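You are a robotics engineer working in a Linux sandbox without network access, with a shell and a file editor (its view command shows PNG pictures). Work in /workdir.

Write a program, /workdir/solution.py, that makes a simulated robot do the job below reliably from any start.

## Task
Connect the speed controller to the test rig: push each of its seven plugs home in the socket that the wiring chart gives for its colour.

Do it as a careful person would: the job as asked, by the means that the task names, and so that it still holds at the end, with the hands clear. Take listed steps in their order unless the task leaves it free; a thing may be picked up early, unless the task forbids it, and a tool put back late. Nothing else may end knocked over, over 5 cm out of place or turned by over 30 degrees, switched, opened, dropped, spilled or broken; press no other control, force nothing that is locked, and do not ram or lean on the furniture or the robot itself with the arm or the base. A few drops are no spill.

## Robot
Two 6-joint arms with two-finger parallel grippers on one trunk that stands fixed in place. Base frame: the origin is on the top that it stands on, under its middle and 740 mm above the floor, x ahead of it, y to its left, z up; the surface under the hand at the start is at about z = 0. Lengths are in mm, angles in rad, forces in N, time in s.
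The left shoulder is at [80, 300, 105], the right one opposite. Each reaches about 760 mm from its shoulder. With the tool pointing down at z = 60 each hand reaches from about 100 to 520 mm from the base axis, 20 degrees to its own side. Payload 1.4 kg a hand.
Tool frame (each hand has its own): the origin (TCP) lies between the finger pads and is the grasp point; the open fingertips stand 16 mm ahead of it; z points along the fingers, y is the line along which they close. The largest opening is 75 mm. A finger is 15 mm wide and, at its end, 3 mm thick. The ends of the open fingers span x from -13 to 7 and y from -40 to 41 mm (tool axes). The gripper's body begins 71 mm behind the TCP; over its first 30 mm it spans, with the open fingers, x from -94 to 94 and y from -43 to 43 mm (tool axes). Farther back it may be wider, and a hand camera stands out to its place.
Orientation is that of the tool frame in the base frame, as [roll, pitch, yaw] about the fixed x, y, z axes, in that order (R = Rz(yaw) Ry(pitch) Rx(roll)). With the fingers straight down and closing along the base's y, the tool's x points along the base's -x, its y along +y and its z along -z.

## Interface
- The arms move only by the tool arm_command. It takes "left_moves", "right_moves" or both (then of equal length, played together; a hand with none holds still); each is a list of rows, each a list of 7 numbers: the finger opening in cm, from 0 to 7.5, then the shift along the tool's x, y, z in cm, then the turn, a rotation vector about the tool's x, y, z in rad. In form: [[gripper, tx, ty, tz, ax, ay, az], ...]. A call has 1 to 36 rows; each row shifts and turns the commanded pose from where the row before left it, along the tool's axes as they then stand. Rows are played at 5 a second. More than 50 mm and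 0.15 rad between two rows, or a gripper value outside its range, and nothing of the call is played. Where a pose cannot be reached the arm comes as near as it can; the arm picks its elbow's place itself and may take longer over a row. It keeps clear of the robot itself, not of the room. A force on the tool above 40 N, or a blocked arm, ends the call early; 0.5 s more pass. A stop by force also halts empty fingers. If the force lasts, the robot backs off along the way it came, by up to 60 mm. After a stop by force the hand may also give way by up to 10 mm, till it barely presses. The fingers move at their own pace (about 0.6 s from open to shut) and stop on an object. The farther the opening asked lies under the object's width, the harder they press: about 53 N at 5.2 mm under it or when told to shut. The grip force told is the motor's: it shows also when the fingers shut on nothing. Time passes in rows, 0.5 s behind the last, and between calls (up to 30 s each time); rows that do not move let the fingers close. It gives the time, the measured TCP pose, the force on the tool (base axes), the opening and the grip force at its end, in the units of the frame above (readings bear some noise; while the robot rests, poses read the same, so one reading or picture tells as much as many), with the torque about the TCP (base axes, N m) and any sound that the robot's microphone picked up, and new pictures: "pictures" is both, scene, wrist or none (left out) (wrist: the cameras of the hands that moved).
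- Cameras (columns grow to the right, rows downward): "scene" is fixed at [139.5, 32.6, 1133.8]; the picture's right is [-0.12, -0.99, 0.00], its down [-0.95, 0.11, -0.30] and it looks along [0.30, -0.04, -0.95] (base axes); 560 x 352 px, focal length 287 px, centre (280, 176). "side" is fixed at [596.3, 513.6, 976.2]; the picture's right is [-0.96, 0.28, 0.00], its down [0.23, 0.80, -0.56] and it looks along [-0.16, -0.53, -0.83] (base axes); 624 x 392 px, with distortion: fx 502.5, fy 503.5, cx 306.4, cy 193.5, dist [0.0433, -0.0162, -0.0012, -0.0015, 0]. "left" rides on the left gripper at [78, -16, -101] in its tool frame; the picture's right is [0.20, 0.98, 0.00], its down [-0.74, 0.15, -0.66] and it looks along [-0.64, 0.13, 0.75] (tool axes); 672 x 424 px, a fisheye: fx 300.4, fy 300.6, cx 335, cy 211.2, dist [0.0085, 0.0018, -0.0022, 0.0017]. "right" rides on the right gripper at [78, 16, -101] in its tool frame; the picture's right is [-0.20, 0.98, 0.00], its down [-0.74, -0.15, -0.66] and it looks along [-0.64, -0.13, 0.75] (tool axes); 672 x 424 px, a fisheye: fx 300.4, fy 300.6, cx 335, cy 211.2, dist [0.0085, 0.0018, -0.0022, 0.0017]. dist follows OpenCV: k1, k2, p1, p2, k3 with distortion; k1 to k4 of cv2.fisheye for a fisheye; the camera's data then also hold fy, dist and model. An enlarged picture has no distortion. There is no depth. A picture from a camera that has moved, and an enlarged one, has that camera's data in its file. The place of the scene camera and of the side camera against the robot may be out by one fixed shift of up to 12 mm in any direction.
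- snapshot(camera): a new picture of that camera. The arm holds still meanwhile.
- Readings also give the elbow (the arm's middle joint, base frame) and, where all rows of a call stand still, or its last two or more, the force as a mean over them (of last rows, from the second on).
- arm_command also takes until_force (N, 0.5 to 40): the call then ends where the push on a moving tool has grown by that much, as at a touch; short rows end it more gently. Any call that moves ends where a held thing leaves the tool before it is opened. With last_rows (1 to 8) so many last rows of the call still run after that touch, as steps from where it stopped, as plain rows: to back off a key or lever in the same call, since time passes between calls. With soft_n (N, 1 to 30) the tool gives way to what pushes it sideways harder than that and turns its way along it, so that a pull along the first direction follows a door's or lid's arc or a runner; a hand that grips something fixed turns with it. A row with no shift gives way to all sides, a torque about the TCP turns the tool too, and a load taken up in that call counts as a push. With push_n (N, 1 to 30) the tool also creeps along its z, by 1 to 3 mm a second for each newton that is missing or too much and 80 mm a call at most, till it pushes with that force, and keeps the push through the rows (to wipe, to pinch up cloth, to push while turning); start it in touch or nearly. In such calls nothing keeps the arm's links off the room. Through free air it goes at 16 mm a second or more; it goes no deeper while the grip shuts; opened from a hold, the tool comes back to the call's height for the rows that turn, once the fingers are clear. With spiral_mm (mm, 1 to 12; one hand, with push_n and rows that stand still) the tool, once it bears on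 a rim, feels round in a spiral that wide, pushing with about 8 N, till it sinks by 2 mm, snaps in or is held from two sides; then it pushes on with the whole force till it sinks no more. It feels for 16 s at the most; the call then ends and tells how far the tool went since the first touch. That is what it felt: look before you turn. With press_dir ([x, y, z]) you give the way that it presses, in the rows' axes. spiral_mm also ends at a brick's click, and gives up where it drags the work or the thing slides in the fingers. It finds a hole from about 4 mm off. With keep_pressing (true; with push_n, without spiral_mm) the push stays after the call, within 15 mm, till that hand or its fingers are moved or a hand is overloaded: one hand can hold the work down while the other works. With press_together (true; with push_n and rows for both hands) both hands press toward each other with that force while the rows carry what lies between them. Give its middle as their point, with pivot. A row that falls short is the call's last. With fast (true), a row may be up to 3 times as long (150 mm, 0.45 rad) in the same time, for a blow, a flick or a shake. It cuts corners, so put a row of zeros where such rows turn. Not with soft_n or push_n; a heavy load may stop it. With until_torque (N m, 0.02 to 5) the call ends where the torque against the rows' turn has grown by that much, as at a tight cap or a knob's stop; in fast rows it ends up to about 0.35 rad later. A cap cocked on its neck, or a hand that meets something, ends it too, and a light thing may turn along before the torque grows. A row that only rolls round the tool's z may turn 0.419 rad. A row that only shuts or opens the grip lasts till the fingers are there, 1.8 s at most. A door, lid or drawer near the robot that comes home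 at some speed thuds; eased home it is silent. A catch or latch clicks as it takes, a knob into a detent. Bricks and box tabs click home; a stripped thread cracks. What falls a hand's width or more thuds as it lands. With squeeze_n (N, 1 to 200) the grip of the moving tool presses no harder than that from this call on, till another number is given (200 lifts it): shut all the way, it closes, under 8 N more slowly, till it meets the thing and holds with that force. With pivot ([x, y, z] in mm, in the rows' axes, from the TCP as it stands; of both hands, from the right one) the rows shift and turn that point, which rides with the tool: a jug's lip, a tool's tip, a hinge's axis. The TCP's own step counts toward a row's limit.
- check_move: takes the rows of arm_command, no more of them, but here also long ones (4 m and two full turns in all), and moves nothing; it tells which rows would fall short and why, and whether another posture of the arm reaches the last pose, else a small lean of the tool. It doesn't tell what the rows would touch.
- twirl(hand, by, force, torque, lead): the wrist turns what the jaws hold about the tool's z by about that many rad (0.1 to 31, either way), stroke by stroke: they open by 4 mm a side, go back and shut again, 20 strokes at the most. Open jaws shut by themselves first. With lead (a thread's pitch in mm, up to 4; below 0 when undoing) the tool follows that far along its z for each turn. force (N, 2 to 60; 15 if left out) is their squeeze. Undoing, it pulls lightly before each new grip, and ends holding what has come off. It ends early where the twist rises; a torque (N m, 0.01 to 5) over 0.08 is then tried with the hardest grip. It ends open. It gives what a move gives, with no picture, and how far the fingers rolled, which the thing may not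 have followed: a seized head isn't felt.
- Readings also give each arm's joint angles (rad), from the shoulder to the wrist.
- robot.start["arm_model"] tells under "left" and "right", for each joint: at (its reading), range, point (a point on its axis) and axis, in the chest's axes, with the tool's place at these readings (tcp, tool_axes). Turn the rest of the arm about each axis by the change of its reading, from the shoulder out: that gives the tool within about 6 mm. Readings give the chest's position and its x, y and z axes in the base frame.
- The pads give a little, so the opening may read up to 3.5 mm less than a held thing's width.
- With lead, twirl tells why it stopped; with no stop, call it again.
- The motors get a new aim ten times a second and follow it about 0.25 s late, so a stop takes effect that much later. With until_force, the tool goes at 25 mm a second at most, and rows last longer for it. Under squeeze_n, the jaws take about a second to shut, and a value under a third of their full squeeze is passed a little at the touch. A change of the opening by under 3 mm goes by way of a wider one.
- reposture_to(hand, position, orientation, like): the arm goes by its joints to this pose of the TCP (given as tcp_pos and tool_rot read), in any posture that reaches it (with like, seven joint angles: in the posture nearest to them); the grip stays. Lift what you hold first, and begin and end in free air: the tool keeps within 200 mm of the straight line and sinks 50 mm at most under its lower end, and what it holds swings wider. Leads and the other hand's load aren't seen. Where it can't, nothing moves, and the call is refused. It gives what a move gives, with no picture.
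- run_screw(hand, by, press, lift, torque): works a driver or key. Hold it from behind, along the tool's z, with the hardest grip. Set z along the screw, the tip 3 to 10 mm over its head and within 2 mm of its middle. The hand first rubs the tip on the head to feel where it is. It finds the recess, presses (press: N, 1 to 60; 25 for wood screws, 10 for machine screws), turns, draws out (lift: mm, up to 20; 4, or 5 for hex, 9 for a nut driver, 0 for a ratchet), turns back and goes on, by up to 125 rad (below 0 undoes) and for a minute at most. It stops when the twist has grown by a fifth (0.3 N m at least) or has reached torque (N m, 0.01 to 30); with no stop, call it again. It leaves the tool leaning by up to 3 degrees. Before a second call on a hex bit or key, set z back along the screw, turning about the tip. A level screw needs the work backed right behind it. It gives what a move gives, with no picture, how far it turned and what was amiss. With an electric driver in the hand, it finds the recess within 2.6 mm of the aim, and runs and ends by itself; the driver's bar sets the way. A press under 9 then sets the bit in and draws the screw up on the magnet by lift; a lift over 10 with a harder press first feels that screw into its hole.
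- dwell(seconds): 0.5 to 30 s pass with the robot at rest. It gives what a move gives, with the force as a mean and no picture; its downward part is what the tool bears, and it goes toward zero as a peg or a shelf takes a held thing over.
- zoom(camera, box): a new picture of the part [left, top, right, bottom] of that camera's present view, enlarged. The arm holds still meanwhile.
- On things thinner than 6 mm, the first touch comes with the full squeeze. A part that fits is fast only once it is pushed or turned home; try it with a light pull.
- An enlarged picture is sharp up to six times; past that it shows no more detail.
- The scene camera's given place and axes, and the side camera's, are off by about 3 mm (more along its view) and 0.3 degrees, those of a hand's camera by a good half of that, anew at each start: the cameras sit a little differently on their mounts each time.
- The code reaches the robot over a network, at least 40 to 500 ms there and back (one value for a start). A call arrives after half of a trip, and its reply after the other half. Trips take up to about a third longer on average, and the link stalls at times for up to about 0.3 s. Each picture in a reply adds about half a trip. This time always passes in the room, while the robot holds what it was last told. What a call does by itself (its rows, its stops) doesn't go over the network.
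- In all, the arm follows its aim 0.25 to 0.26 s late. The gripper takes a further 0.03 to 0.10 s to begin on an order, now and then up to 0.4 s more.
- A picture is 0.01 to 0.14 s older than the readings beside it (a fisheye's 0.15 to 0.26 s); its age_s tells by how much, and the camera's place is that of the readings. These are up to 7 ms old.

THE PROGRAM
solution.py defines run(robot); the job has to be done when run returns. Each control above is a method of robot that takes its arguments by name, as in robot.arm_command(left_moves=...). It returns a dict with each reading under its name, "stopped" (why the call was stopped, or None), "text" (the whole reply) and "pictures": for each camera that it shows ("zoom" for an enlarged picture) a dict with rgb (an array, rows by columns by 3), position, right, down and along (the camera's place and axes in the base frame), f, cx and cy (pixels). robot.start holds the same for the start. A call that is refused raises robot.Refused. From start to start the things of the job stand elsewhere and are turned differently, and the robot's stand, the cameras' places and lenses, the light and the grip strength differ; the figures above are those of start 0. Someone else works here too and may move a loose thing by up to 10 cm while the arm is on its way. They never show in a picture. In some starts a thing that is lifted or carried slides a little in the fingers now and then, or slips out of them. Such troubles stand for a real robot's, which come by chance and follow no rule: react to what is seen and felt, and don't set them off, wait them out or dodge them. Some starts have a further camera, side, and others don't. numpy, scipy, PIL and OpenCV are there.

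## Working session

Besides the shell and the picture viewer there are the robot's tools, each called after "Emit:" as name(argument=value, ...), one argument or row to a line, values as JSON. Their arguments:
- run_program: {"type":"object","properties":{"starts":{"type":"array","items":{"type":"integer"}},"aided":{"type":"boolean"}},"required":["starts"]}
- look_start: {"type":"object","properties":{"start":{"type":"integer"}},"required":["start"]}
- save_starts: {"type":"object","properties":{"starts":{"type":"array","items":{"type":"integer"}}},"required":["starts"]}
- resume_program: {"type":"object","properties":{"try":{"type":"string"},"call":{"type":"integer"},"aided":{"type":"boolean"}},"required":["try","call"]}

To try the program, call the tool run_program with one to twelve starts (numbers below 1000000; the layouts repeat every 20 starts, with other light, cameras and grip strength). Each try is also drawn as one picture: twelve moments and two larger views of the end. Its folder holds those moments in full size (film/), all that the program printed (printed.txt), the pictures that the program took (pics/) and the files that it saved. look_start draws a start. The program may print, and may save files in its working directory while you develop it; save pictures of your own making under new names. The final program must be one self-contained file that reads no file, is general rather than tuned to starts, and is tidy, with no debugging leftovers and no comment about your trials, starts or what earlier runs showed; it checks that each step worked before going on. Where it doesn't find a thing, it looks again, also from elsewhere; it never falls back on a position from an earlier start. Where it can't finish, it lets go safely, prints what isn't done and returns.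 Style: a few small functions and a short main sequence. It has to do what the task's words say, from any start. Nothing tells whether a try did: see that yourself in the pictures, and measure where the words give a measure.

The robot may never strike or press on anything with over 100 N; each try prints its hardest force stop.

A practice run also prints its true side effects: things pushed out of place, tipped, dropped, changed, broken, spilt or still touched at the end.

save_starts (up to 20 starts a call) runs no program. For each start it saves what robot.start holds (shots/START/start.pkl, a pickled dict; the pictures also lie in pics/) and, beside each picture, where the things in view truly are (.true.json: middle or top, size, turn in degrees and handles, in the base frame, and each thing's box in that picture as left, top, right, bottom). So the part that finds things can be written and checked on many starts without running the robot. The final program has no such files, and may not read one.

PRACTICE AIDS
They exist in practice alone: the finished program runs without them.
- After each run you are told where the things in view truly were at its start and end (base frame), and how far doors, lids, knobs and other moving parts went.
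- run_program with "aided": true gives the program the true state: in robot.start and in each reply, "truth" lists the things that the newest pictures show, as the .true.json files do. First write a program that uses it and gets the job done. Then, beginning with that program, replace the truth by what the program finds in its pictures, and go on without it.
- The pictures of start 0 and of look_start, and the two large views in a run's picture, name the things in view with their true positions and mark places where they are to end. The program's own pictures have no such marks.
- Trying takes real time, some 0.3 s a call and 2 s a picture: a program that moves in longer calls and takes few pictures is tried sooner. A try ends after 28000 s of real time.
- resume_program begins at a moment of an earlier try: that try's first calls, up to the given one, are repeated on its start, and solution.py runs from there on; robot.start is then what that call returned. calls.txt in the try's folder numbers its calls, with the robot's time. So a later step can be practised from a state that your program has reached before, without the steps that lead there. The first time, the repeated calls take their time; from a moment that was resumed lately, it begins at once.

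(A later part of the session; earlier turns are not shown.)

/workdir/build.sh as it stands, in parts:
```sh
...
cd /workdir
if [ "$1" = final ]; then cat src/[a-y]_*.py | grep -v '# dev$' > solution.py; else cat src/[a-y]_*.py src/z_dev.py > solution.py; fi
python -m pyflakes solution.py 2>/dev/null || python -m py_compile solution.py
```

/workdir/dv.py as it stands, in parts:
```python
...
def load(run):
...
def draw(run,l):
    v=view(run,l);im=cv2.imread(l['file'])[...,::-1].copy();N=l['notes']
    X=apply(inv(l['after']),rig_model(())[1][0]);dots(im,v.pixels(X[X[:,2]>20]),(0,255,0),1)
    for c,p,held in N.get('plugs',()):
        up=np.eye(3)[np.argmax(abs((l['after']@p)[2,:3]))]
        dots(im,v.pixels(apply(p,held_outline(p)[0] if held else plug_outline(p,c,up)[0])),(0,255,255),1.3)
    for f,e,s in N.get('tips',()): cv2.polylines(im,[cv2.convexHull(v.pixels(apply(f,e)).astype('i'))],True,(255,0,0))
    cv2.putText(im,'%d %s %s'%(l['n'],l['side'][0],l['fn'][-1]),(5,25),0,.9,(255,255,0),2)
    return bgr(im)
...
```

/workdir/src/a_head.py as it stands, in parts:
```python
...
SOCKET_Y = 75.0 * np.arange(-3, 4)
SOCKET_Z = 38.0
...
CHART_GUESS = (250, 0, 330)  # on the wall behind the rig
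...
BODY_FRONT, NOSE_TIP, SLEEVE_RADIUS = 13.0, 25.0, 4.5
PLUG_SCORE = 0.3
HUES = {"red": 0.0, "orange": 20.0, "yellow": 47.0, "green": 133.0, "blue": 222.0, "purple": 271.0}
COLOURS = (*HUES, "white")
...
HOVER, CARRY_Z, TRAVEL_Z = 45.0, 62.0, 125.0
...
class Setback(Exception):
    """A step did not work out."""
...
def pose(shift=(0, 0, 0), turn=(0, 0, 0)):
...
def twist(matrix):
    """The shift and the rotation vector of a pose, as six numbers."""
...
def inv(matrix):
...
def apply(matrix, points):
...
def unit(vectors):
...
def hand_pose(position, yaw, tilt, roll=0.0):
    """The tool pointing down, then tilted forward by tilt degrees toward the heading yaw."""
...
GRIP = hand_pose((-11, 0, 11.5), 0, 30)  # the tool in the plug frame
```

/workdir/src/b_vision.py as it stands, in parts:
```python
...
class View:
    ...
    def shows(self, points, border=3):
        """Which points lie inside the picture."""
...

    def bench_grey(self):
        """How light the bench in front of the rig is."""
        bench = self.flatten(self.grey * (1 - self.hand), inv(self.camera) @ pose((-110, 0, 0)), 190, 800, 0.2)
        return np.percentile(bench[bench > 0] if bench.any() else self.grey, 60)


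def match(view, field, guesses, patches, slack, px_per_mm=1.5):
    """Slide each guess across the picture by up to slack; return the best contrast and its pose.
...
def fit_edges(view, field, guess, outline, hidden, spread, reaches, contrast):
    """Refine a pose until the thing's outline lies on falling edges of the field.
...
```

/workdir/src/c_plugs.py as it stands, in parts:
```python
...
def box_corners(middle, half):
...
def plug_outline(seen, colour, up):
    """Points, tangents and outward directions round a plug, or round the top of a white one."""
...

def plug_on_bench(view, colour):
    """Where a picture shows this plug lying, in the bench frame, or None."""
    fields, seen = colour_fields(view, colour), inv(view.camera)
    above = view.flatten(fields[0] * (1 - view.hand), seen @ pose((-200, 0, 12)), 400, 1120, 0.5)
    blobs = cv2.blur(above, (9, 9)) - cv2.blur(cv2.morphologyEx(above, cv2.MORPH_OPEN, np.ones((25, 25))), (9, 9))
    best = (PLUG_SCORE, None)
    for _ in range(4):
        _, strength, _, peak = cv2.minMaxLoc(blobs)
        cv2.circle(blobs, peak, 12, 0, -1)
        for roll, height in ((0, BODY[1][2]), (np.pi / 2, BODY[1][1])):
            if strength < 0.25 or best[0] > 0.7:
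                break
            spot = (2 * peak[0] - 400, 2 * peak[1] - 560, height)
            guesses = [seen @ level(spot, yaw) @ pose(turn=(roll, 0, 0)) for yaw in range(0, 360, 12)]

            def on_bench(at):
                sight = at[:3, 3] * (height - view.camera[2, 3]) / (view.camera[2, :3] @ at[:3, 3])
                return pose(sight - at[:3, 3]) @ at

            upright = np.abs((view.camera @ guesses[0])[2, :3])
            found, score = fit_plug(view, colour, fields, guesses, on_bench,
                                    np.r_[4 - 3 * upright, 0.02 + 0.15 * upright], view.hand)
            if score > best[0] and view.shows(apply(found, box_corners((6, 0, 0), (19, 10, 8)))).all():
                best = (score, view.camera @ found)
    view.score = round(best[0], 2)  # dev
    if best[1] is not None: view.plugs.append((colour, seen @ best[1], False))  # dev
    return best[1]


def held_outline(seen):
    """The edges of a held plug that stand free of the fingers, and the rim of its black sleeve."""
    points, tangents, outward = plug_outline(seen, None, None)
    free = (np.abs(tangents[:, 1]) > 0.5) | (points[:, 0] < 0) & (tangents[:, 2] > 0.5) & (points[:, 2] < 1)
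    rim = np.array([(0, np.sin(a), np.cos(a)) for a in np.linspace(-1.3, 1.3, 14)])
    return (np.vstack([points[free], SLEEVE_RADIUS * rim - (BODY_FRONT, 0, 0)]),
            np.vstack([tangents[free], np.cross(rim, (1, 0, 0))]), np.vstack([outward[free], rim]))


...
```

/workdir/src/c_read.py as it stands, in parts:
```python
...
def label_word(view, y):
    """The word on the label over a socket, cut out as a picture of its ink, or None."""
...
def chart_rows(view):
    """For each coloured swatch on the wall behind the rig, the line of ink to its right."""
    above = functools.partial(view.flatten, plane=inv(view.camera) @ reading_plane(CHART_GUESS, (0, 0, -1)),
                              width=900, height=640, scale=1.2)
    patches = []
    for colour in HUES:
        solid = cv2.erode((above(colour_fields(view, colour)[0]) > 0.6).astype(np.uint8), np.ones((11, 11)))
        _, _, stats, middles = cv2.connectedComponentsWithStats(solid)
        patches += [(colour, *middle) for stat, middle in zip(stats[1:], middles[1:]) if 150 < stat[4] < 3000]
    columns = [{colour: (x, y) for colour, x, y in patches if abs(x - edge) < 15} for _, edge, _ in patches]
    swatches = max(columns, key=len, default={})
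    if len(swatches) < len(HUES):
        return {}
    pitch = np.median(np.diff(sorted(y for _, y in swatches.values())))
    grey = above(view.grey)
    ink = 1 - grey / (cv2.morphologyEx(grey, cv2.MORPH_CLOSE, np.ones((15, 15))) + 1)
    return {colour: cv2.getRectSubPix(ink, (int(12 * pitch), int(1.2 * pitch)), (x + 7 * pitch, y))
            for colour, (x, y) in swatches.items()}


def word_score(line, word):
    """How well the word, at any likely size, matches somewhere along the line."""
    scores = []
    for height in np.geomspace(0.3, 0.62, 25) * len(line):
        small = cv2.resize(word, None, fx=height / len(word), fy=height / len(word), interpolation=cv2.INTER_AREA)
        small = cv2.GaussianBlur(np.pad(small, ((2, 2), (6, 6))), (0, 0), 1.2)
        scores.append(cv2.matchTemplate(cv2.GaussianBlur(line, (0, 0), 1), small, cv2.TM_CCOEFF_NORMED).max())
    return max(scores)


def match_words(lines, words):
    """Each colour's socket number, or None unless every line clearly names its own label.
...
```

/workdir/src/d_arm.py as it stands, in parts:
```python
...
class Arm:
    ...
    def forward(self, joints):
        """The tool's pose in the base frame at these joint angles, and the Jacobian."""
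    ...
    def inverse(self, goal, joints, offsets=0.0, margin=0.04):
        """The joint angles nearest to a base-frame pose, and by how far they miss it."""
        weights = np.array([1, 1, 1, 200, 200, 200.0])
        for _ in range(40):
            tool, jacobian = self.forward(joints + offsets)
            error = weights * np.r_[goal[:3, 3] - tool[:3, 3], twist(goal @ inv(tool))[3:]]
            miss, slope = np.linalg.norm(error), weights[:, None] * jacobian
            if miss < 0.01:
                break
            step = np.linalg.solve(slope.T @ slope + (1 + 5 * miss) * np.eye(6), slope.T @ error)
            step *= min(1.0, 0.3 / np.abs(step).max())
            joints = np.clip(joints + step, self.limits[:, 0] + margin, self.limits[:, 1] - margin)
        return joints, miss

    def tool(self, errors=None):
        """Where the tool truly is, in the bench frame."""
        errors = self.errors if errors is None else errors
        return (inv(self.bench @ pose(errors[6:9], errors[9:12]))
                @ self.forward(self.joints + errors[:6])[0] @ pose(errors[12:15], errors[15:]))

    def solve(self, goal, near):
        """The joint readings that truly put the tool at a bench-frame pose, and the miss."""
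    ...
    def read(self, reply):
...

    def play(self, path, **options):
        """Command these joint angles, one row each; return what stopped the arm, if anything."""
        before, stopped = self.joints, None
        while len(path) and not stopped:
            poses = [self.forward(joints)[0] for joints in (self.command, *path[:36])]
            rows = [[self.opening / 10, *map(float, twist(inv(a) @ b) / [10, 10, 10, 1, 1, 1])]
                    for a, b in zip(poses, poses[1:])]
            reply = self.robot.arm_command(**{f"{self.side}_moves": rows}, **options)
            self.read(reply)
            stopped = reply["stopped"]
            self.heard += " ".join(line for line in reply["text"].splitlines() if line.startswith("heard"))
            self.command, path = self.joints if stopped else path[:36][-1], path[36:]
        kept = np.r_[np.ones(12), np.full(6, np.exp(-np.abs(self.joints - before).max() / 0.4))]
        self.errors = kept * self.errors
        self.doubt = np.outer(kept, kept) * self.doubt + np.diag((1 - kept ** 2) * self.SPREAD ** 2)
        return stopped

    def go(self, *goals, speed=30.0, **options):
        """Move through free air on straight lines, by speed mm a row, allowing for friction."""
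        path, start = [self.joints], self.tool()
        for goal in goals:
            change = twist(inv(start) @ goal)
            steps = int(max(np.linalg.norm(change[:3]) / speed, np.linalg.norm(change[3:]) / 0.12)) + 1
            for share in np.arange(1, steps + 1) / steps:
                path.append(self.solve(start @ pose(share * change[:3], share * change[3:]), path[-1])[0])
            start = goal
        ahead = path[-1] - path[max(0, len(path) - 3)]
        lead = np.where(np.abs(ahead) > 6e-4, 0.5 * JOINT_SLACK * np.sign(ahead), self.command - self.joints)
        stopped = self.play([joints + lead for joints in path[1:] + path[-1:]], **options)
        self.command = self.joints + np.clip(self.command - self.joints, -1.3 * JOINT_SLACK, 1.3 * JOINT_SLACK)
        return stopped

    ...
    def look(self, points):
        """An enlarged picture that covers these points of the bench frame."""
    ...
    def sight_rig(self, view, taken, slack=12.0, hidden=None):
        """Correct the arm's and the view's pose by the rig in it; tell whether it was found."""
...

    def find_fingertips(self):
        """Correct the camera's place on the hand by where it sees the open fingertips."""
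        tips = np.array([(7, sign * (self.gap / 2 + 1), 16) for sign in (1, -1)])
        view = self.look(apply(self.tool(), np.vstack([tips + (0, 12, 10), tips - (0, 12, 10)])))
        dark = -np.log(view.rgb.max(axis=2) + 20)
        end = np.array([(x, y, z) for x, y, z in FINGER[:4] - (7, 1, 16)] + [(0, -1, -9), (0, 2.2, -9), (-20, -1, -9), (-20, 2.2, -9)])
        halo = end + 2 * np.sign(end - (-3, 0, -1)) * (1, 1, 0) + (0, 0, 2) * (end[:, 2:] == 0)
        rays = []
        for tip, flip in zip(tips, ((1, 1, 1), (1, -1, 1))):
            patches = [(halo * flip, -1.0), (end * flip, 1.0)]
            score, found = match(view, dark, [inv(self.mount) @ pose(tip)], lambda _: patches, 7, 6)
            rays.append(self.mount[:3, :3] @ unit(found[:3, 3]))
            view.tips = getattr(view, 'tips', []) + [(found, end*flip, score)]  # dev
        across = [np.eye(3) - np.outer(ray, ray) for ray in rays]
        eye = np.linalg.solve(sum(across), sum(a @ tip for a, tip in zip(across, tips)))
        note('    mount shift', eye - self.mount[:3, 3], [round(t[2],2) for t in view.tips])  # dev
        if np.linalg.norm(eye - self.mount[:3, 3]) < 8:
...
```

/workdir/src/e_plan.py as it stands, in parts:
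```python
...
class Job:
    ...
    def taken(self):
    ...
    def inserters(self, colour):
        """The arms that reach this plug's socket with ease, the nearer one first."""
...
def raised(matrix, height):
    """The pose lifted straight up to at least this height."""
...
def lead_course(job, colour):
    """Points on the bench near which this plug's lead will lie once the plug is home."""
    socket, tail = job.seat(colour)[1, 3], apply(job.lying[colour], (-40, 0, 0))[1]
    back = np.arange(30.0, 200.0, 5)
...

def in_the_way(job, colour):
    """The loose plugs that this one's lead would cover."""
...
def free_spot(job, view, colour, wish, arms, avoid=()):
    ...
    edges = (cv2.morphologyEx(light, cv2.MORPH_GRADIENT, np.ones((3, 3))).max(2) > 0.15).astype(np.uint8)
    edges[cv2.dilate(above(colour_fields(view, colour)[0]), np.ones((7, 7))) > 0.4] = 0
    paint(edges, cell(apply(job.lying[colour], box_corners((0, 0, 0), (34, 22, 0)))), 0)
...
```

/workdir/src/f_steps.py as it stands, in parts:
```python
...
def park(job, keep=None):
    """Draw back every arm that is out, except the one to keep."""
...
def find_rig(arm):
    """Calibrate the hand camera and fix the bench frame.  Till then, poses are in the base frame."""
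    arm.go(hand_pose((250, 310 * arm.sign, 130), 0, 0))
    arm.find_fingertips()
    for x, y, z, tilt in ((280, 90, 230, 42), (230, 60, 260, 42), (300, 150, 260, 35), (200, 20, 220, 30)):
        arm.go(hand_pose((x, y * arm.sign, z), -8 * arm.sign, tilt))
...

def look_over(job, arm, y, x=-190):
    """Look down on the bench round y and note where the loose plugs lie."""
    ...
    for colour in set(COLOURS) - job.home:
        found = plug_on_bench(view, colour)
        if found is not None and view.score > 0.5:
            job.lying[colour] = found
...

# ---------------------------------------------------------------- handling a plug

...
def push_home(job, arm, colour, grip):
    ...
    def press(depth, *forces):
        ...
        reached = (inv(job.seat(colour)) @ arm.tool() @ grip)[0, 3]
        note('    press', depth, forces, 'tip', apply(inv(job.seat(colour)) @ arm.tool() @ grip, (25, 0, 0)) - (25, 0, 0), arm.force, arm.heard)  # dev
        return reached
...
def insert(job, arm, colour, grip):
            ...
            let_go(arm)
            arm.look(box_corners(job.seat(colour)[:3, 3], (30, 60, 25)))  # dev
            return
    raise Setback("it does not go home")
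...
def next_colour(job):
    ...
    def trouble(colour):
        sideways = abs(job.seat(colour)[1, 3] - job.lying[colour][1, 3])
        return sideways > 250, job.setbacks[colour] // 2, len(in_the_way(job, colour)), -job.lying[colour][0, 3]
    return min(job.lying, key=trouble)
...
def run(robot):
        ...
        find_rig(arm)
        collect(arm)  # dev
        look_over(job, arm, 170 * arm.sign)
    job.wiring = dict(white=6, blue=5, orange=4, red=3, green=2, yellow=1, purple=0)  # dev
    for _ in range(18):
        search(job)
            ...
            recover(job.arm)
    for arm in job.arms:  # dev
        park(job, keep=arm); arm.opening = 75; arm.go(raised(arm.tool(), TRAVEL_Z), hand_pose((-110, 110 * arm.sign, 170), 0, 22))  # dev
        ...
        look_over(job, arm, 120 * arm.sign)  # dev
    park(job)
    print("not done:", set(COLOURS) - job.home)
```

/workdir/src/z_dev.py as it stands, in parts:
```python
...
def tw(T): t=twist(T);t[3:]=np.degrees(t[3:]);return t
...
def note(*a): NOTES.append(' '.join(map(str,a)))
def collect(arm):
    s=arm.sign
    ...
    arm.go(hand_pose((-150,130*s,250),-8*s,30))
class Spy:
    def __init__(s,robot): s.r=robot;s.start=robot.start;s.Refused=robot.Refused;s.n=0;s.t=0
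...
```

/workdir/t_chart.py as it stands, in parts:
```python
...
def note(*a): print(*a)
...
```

View /workdir/v/a.png

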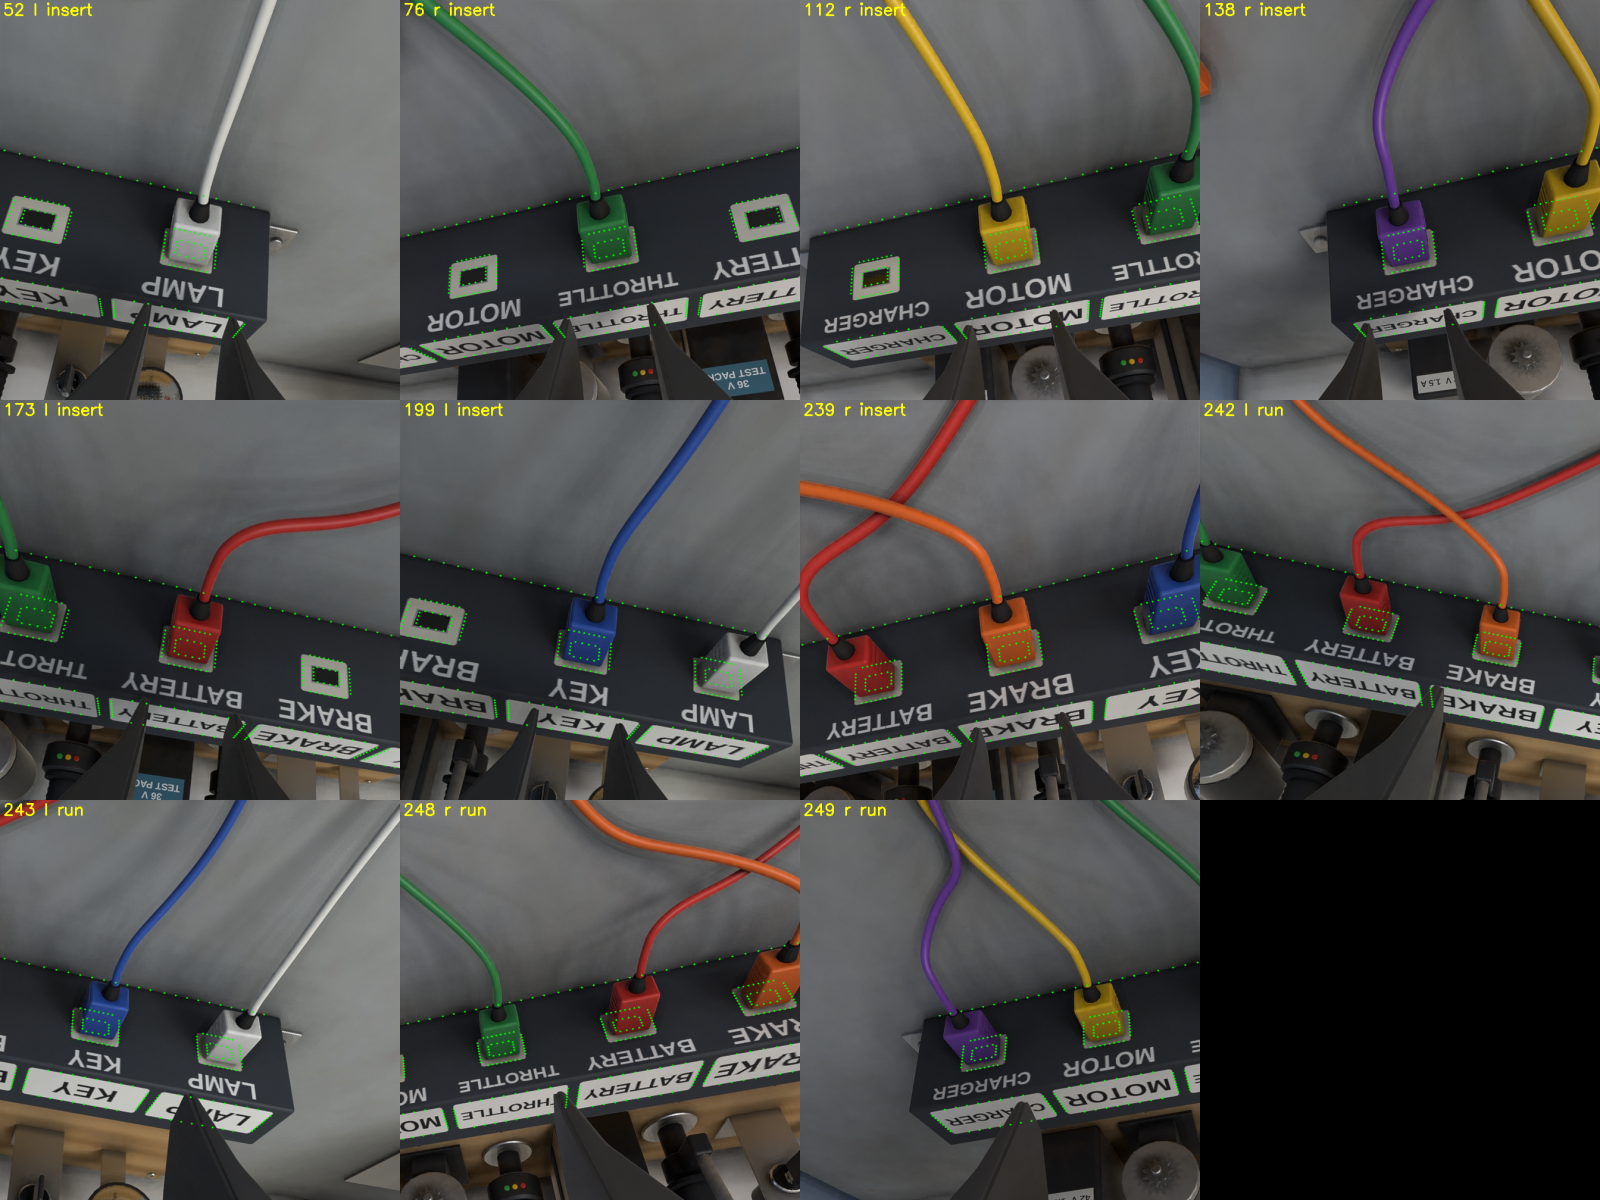

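```bash
cd /workdir && python - <<'E'
def sub(f,a,b,n=1):
    s=open(f).read();assert a in s,(f,a);open(f,'w').write(s.replace(a,b) if n==0 else s.replace(a,b,n))
def cut(f,a,b,new):
    s=open(f).read();i=s.index(a);j=s.index(b,i) if b else len(s);open(f,'w').write(s[:i]+new+s[j:])
P='src/c_plugs.py'
cut(P,'def held_outline','', '''def rear_outline(seen, front):
    """A plug's edges that fingers don't hide, up to x = front, and the rim of its black sleeve."""
    points, tangents, outward = plug_outline(seen, None, None)
    free = (np.abs(tangents[:, 1]) > 0.5) | (points[:, 0] < 0) & (tangents[:, 2] > 0.5) & (points[:, 2] < 1)
    free &= points[:, 0] < front
    rim = np.array([(0, np.sin(a), np.cos(a)) for a in np.linspace(-1.3, 1.3, 14)])
    return (np.vstack([points[free], SLEEVE_RADIUS * rim - (BODY_FRONT, 0, 0)]),
            np.vstack([tangents[free], np.cross(rim, (1, 0, 0))]), np.vstack([outward[free], rim]))


def plug_from_behind(view, guess, constrain, spread, front):
    """Fit a plug of any colour by its rear face and sleeve: its pose in the camera's frame, or None."""
    circle = np.array([(0, np.sin(a), np.cos(a)) for a in np.arange(8) * np.pi / 4])
    patches = [(box_corners((-BODY_FRONT, 0, 0), (0, 9.5, 7)), 1.0),
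               ((SLEEVE_RADIUS - 0.3) * circle - (BODY_FRONT, 0, 0), -1.0),
               (box_corners((-27, 0, -1), (6, 4, 3.5)), 0.0)]
    light = np.log(view.rgb + 25)
    contrast, rough = match(view, light.max(axis=2), [guess], lambda _: patches, 8, 4)
    found, share, _ = fit_edges(view, cv2.GaussianBlur(light, (0, 0), 0.14 * view.f / guess[2, 3]),
                                constrain(rough), lambda seen: rear_outline(seen, front),
                                0 * view.hand, spread, (2.5, 2, 1.5, 1, 0.8, 0.8), 0.03)
    view.score = '%.2f/%.2f' % (contrast, share); view.plugs.append(('', found, True))  # dev
    return found if contrast > 0.2 and share > 0.5 else None


def plug_in_hand(view, mount, guess):
    """A held plug's pose in the tool frame, near a guess, or None."""
    found = plug_from_behind(view, inv(mount) @ guess,
                             lambda at: inv(mount) @ pose((0, -(mount @ at)[1, 3], 0)) @ mount @ at,
                             (2, 0.7, 2, 0.02, 0.1, 0.01), NOSE_TIP + 1)
    return None if found is None else mount @ found


def plug_in_socket(view, seat):
    """The pose of a plug that is in this socket, home or not, or None."""
    for out in (0, 8):
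        found = plug_from_behind(view, inv(view.camera) @ pose((-out, 0, 0)) @ seat,
                                 lambda at: view.at_height(at, SOCKET_Z), (4, 1, 0.3, 0.01, 0.01, 0.02), 0)
        if found is not None and abs((view.camera @ found)[1, 3] - seat[1, 3]) < 3:
            return view.camera @ found
    return None
''')
cut(P,'''
            def on_bench(at):''','''            upright =''','')
sub(P,"guesses, on_bench,","guesses, lambda at: view.at_height(at, height),")
sub(P,"def plug_on_bench(view, colour):","def plug_on_bench(view, colour, least):")
sub(P,'''"""Where a picture shows this plug lying, in the bench frame, or None."""''','''"""Where a picture shows this plug lying, in the bench frame, or None if no fit has the least score."""''')
sub(P,"best = (PLUG_SCORE, None)","best = (least, None)")
sub('src/a_head.py',"PLUG_SCORE = 0.3\n","")
sub('src/b_vision.py','''    def bench_grey(self):''','''    def at_height(self, seen, height):
        """The pose slid along the line of sight to this height over the bench."""
        sight = seen[:3, 3]
        return pose(sight * (height - self.camera[2, 3]) / (self.camera[2, :3] @ sight) - sight) @ seen

    def bench_grey(self):''')
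sub('dv.py',"held_outline(p)[0]","rear_outline(p,26)[0]")
R='src/c_read.py'
sub(R,"width=900, height=640, scale=1.2","width=900, height=640, scale=0.8")
sub(R,"np.ones((11, 11))","np.ones((7, 7))");sub(R,"150 < stat[4] < 3000","70 < stat[4] < 1400");sub(R,"abs(x - edge) < 15","abs(x - edge) < 10")
sub(R,"np.ones((15, 15))","np.ones((11, 11))");sub(R,"((2, 2), (6, 6))), (0, 0), 1.2)","((2, 2), (4, 4))), (0, 0), 1.0)");sub(R,"(0, 0), 1), small","(0, 0), 0.7), small")
A='src/d_arm.py'
cut(A,"        weights = np.array([1, 1, 1, 200","    def tool(self",'''        weights, best, stride = np.array([1, 1, 1, 200, 200, 200.0]), (joints, np.inf), 0.3
        for _ in range(40):
            tool, jacobian = self.forward(joints + offsets)
            error = weights * np.r_[goal[:3, 3] - tool[:3, 3], twist(goal @ inv(tool))[3:]]
            miss, slope = np.linalg.norm(error), weights[:, None] * jacobian
            best, stride = ((joints, miss), stride) if miss < best[1] else (best, stride / 2)
            if miss < 0.01 or stride < 1e-3:
                break
            step = np.linalg.solve(slope.T @ slope + (1 + 5 * miss) * np.eye(6), slope.T @ error)
            step *= min(1.0, stride / np.abs(step).max())
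            joints = np.clip(joints + step, self.limits[:, 0] + margin, self.limits[:, 1] - margin)
        return best

''')
cut(A,"    def play(self","        while len(path)",'''    def play(self, targets, **options):
        """Command these joint angles, in one row each if that is allowed; return what stopped the arm."""
        before, stopped, path = self.joints, None, []
        for start, end in zip((self.command, *targets), targets):
            change = twist(inv(self.forward(start)[0]) @ self.forward(end)[0])
            steps = int(max(np.linalg.norm(change[:3]) / 40, np.linalg.norm(change[3:]) / 0.13)) + 1
            path += list(np.linspace(start, end, steps + 1)[1:])
''')
sub(A,"np.linalg.norm(change[3:]) / 0.12))","np.linalg.norm(change[3:]) / 0.11))")
cut(A,"    def find_fingertips",'','''    def find_camera(self):
        """Where the camera sits on the hand, told by where it sees the open fingertips."""
        tips = np.array([(7, sign * (self.gap / 2 + 1), 16) for sign in (1, -1)])
        view = self.look(apply(self.tool(), np.vstack([tips + (0, 12, 10), tips - (0, 12, 10)])))
        dark = -np.log(view.rgb.max(axis=2) + 20)
        halo = FINGER_END + 2 * np.sign(FINGER_END - (-3, 0, -1)) * (1, 1, 0) + (0, 0, 2) * (FINGER_END[:, 2:] == 0)
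        across = []
        for tip, flip in zip(tips, ((1, 1, 1), (1, -1, 1))):
            patches = [(halo * flip, -1.0), (FINGER_END * flip, 1.0)]
            found = match(view, dark, [inv(self.mount) @ pose(tip)], lambda _: patches, 7, 6)[1]
            ray = self.mount[:3, :3] @ unit(found[:3, 3])
            across.append(np.eye(3) - np.outer(ray, ray))
            view.tips = getattr(view, 'tips', []) + [(found, FINGER_END*flip, 0)]  # dev
        return np.linalg.solve(sum(across), sum(a @ tip for a, tip in zip(across, tips)))
''')
sub('src/a_head.py',"PALM =","""FINGER_END = np.array([[x, y, 0] for x in (0, -12) for y in (-1, 1)]  # from the tip's corner
                      + [[x, y, -9] for x in (0, -20) for y in (-1, 2.2)], float)
PALM =""")
E_='src/e_plan.py'
cut(E_,"    socket, tail = job.seat","def in_the_way",'''    socket, bend = job.seat(colour)[1, 3], apply(job.lying[colour], (-70, 0, 0))[1]
    back = np.arange(30.0, 170.0, 5)
    return np.c_[-back, np.interp(back, (40, 170), (socket, bend))]


''')
S='src/f_steps.py'
cut(S,"    arm.go(hand_pose((250, 310","    for x, y, z, tilt",'''    places = []
    for x, y, z, tilt in ((250, 310, 130, 0), (220, 340, 170, 10), (260, 320, 260, 65)):
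        arm.go(hand_pose((x, y * arm.sign, z), 0, tilt))
        places.append(arm.find_camera())
    note('    mount shift', np.array(places) - arm.mount[:3, 3])  # dev
    arm.mount = pose(np.median(places, axis=0) - arm.mount[:3, 3]) @ arm.mount
''')
sub(S,"def look_over(",'''def read_wiring(job):
    """Read the labels and the chart, from other places if the words are not clear."""
    for (y, tilt), arm in itertools.product(((110, 68), (40, 72), (190, 64)), job.arms[::-1]):
        park(job, keep=arm)
        arm.go(hand_pose((-110, (y - 20) * arm.sign, 220), -8 * arm.sign, 30))
        words = []
        for group in np.split(SOCKET_Y, (2, 5)):
            view = arm.look(box_corners((18, group.mean(), 45), (25, 120, 35)))
            arm.sight_rig(view, (), 25)
            words += [label_word(view, socket) for socket in group]
        arm.go(hand_pose((-130, y * arm.sign, 420), -0.1 * y * arm.sign, tilt))
        job.wiring = match_words(chart_rows(arm.look(box_corners(CHART_GUESS, (0, 330, 200)))), words)
        arm.go(hand_pose((-170, 130 * arm.sign, 230), 0, 25))
        if job.wiring:
            return
    raise Setback("the wiring chart could not be read")


def look_over(''')
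sub(S,'''        found = plug_on_bench(view, colour)
        if found is not None and view.score > 0.5:''','''        found = plug_on_bench(view, colour, 0.5)
        if found is not None:''')
sub(S,"        found = plug_on_bench(view, colour)\n","        found = plug_on_bench(view, colour, 0.3)\n")
sub(S,"            arm.look(box_corners(job.seat(colour)[:3, 3], (30, 60, 25)))  # dev\n","")
sub(S,"note('    press', depth,","note('    press', round(depth, 1),")
sub(S,"job.setbacks[colour] // 2, len(in_the_way(job, colour)), -job.lying[colour][0, 3]","job.setbacks[colour] // 2, len(in_the_way(job, colour)), abs(job.lying[colour][1, 3])")
sub(S,"        collect(arm)  # dev\n        look_over(job, arm, 170 * arm.sign)\n    job.wiring = dict(white=6, blue=5, orange=4, red=3, green=2, yellow=1, purple=0)  # dev\n","    read_wiring(job)\n")
sub(S,"# ---------------------------------------------------------------- handling",'''def check_sockets(job):
    """Look at every plug that is taken to be home, and strike off those that are not."""
    for colour in sorted(job.home, key=job.wiring.get):
        seat, arm = job.seat(colour), job.inserters(colour)[0]
        park(job, keep=arm)
        arm.go(raised(arm.tool(), TRAVEL_Z), pose((-50, 0, 85)) @ seat @ GRIP)
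        view = arm.look(box_corners(seat[:3, 3], (30, 75, 35)))
        arm.sight_rig(view, job.taken())
        plug = plug_in_socket(view, seat)
        note('  check', colour, view.score, None if plug is None else tw(inv(seat) @ plug)[:3])  # dev


# ---------------------------------------------------------------- handling''')
cut(S,"    for arm in job.arms:  # dev","    park(job)\n","    check_sockets(job)\n")
s=open('src/z_dev.py').read();i=s.index('def collect');j=s.index('class Spy');open('src/z_dev.py','w').write(s[:i]+s[j:])
E
python t_chart.py | grep chart | cut -c60-; cat > t_home.py <<'E'
from dv import *
W=dict(white=6, blue=5, orange=4, red=3, green=2, yellow=1, purple=0)
for l in load('011_start5'):
    if l['fn'][-1] in('insert','run'):
        v=view('011_start5',l);print(l['n'],end=' ')
        for c,k in W.items():
            seat=pose((-13,SOCKET_Y[k],38))
            if v.shows(apply(inv(v.camera)@seat,box_corners((0,0,0),(20,12,8)))).all():
                p=plug_in_socket(v,seat);print(c,v.score,None if p is None else tw(inv(seat)@p)[:3].round(1),end=' | ')
        print()
E
python t_home.py; ./build.sh dev
```

```text
] [5 4 1 2 5 0] [[73.0, 76.0, 73.0, 76.0, 76.0, 73.0], [74.0, 97.0, 94.0, 96.0, 79.0, 93.0]]
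] [5 4 1 2 5 0] [[72.0, 74.0, 70.0, 73.0, 75.0, 72.0], [72.0, 97.0, 94.0, 95.0, 79.0, 91.0]]
] [5 4 1 2 5 0] [[63.0, 69.0, 59.0, 62.0, 62.0, 72.0], [73.0, 96.0, 94.0, 93.0, 80.0, 93.0]]
] [5 4 1 2 5 0] [[67.0, 73.0, 71.0, 70.0, 70.0, 72.0], [71.0, 94.0, 93.0, 89.0, 83.0, 88.0]]
] [3 4 1 2 5 0] [[73.0, 72.0, 59.0, 64.0, 55.0, 72.0], [86.0, 96.0, 97.0, 90.0, 98.0, 89.0]]
] [3 4 1 2 5 0] [[72.0, 72.0, 58.0, 64.0, 53.0, 69.0], [83.0, 95.0, 96.0, 90.0, 97.0, 87.0]]
] [5 4 1 2 5 0] [[62.0, 71.0, 58.0, 67.0, 70.0, 72.0], [73.0, 97.0, 96.0, 93.0, 75.0, 95.0]]
] [5 4 1 2 5 0] [[65.0, 72.0, 59.0, 71.0, 71.0, 73.0], [71.0, 96.0, 96.0, 93.0, 75.0, 91.0]]
52 white 1.01/1.00 [ 0.4 -1.   0. ] | 
76 green 0.59/1.00 [-0.2  0.6  0. ] | yellow 0.13/0.08 None | 
112 yellow 0.93/1.00 [ 0.3  0.7 -0. ] | purple 0.29/0.28 None | 
138 purple 0.71/1.00 [0.8 0.2 0. ] | 
173 orange 0.12/0.04 None | red 0.84/0.96 [-0.5 -0.8  0. ] | 
199 white 1.00/1.00 [ 0.4 -0.8  0. ] | blue 0.79/1.00 [ 0.1 -0.9  0. ] | 
239 orange 0.98/1.00 [-0.4  0.   0. ] | red 0.77/1.00 [-0.2 -0.1 -0. ] | 
242 orange 0.94/1.00 [-0.7  0.4  0. ] | red 0.76/1.00 [-0.5  0.4  0. ] | 
243 white 1.01/1.00 [-0.2 -0.   0. ] | blue 0.81/1.00 [-0.2  0.   0. ] | 
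248 red 0.85/0.81 [-0.4  0.1  0. ] | green 0.58/0.85 [-0.2  0.1  0. ] | 
249 yellow 0.88/1.00 [-0.4  0.   0. ] | purple 0.62/1.00 [-0.4  0.6  0. ] | 
```

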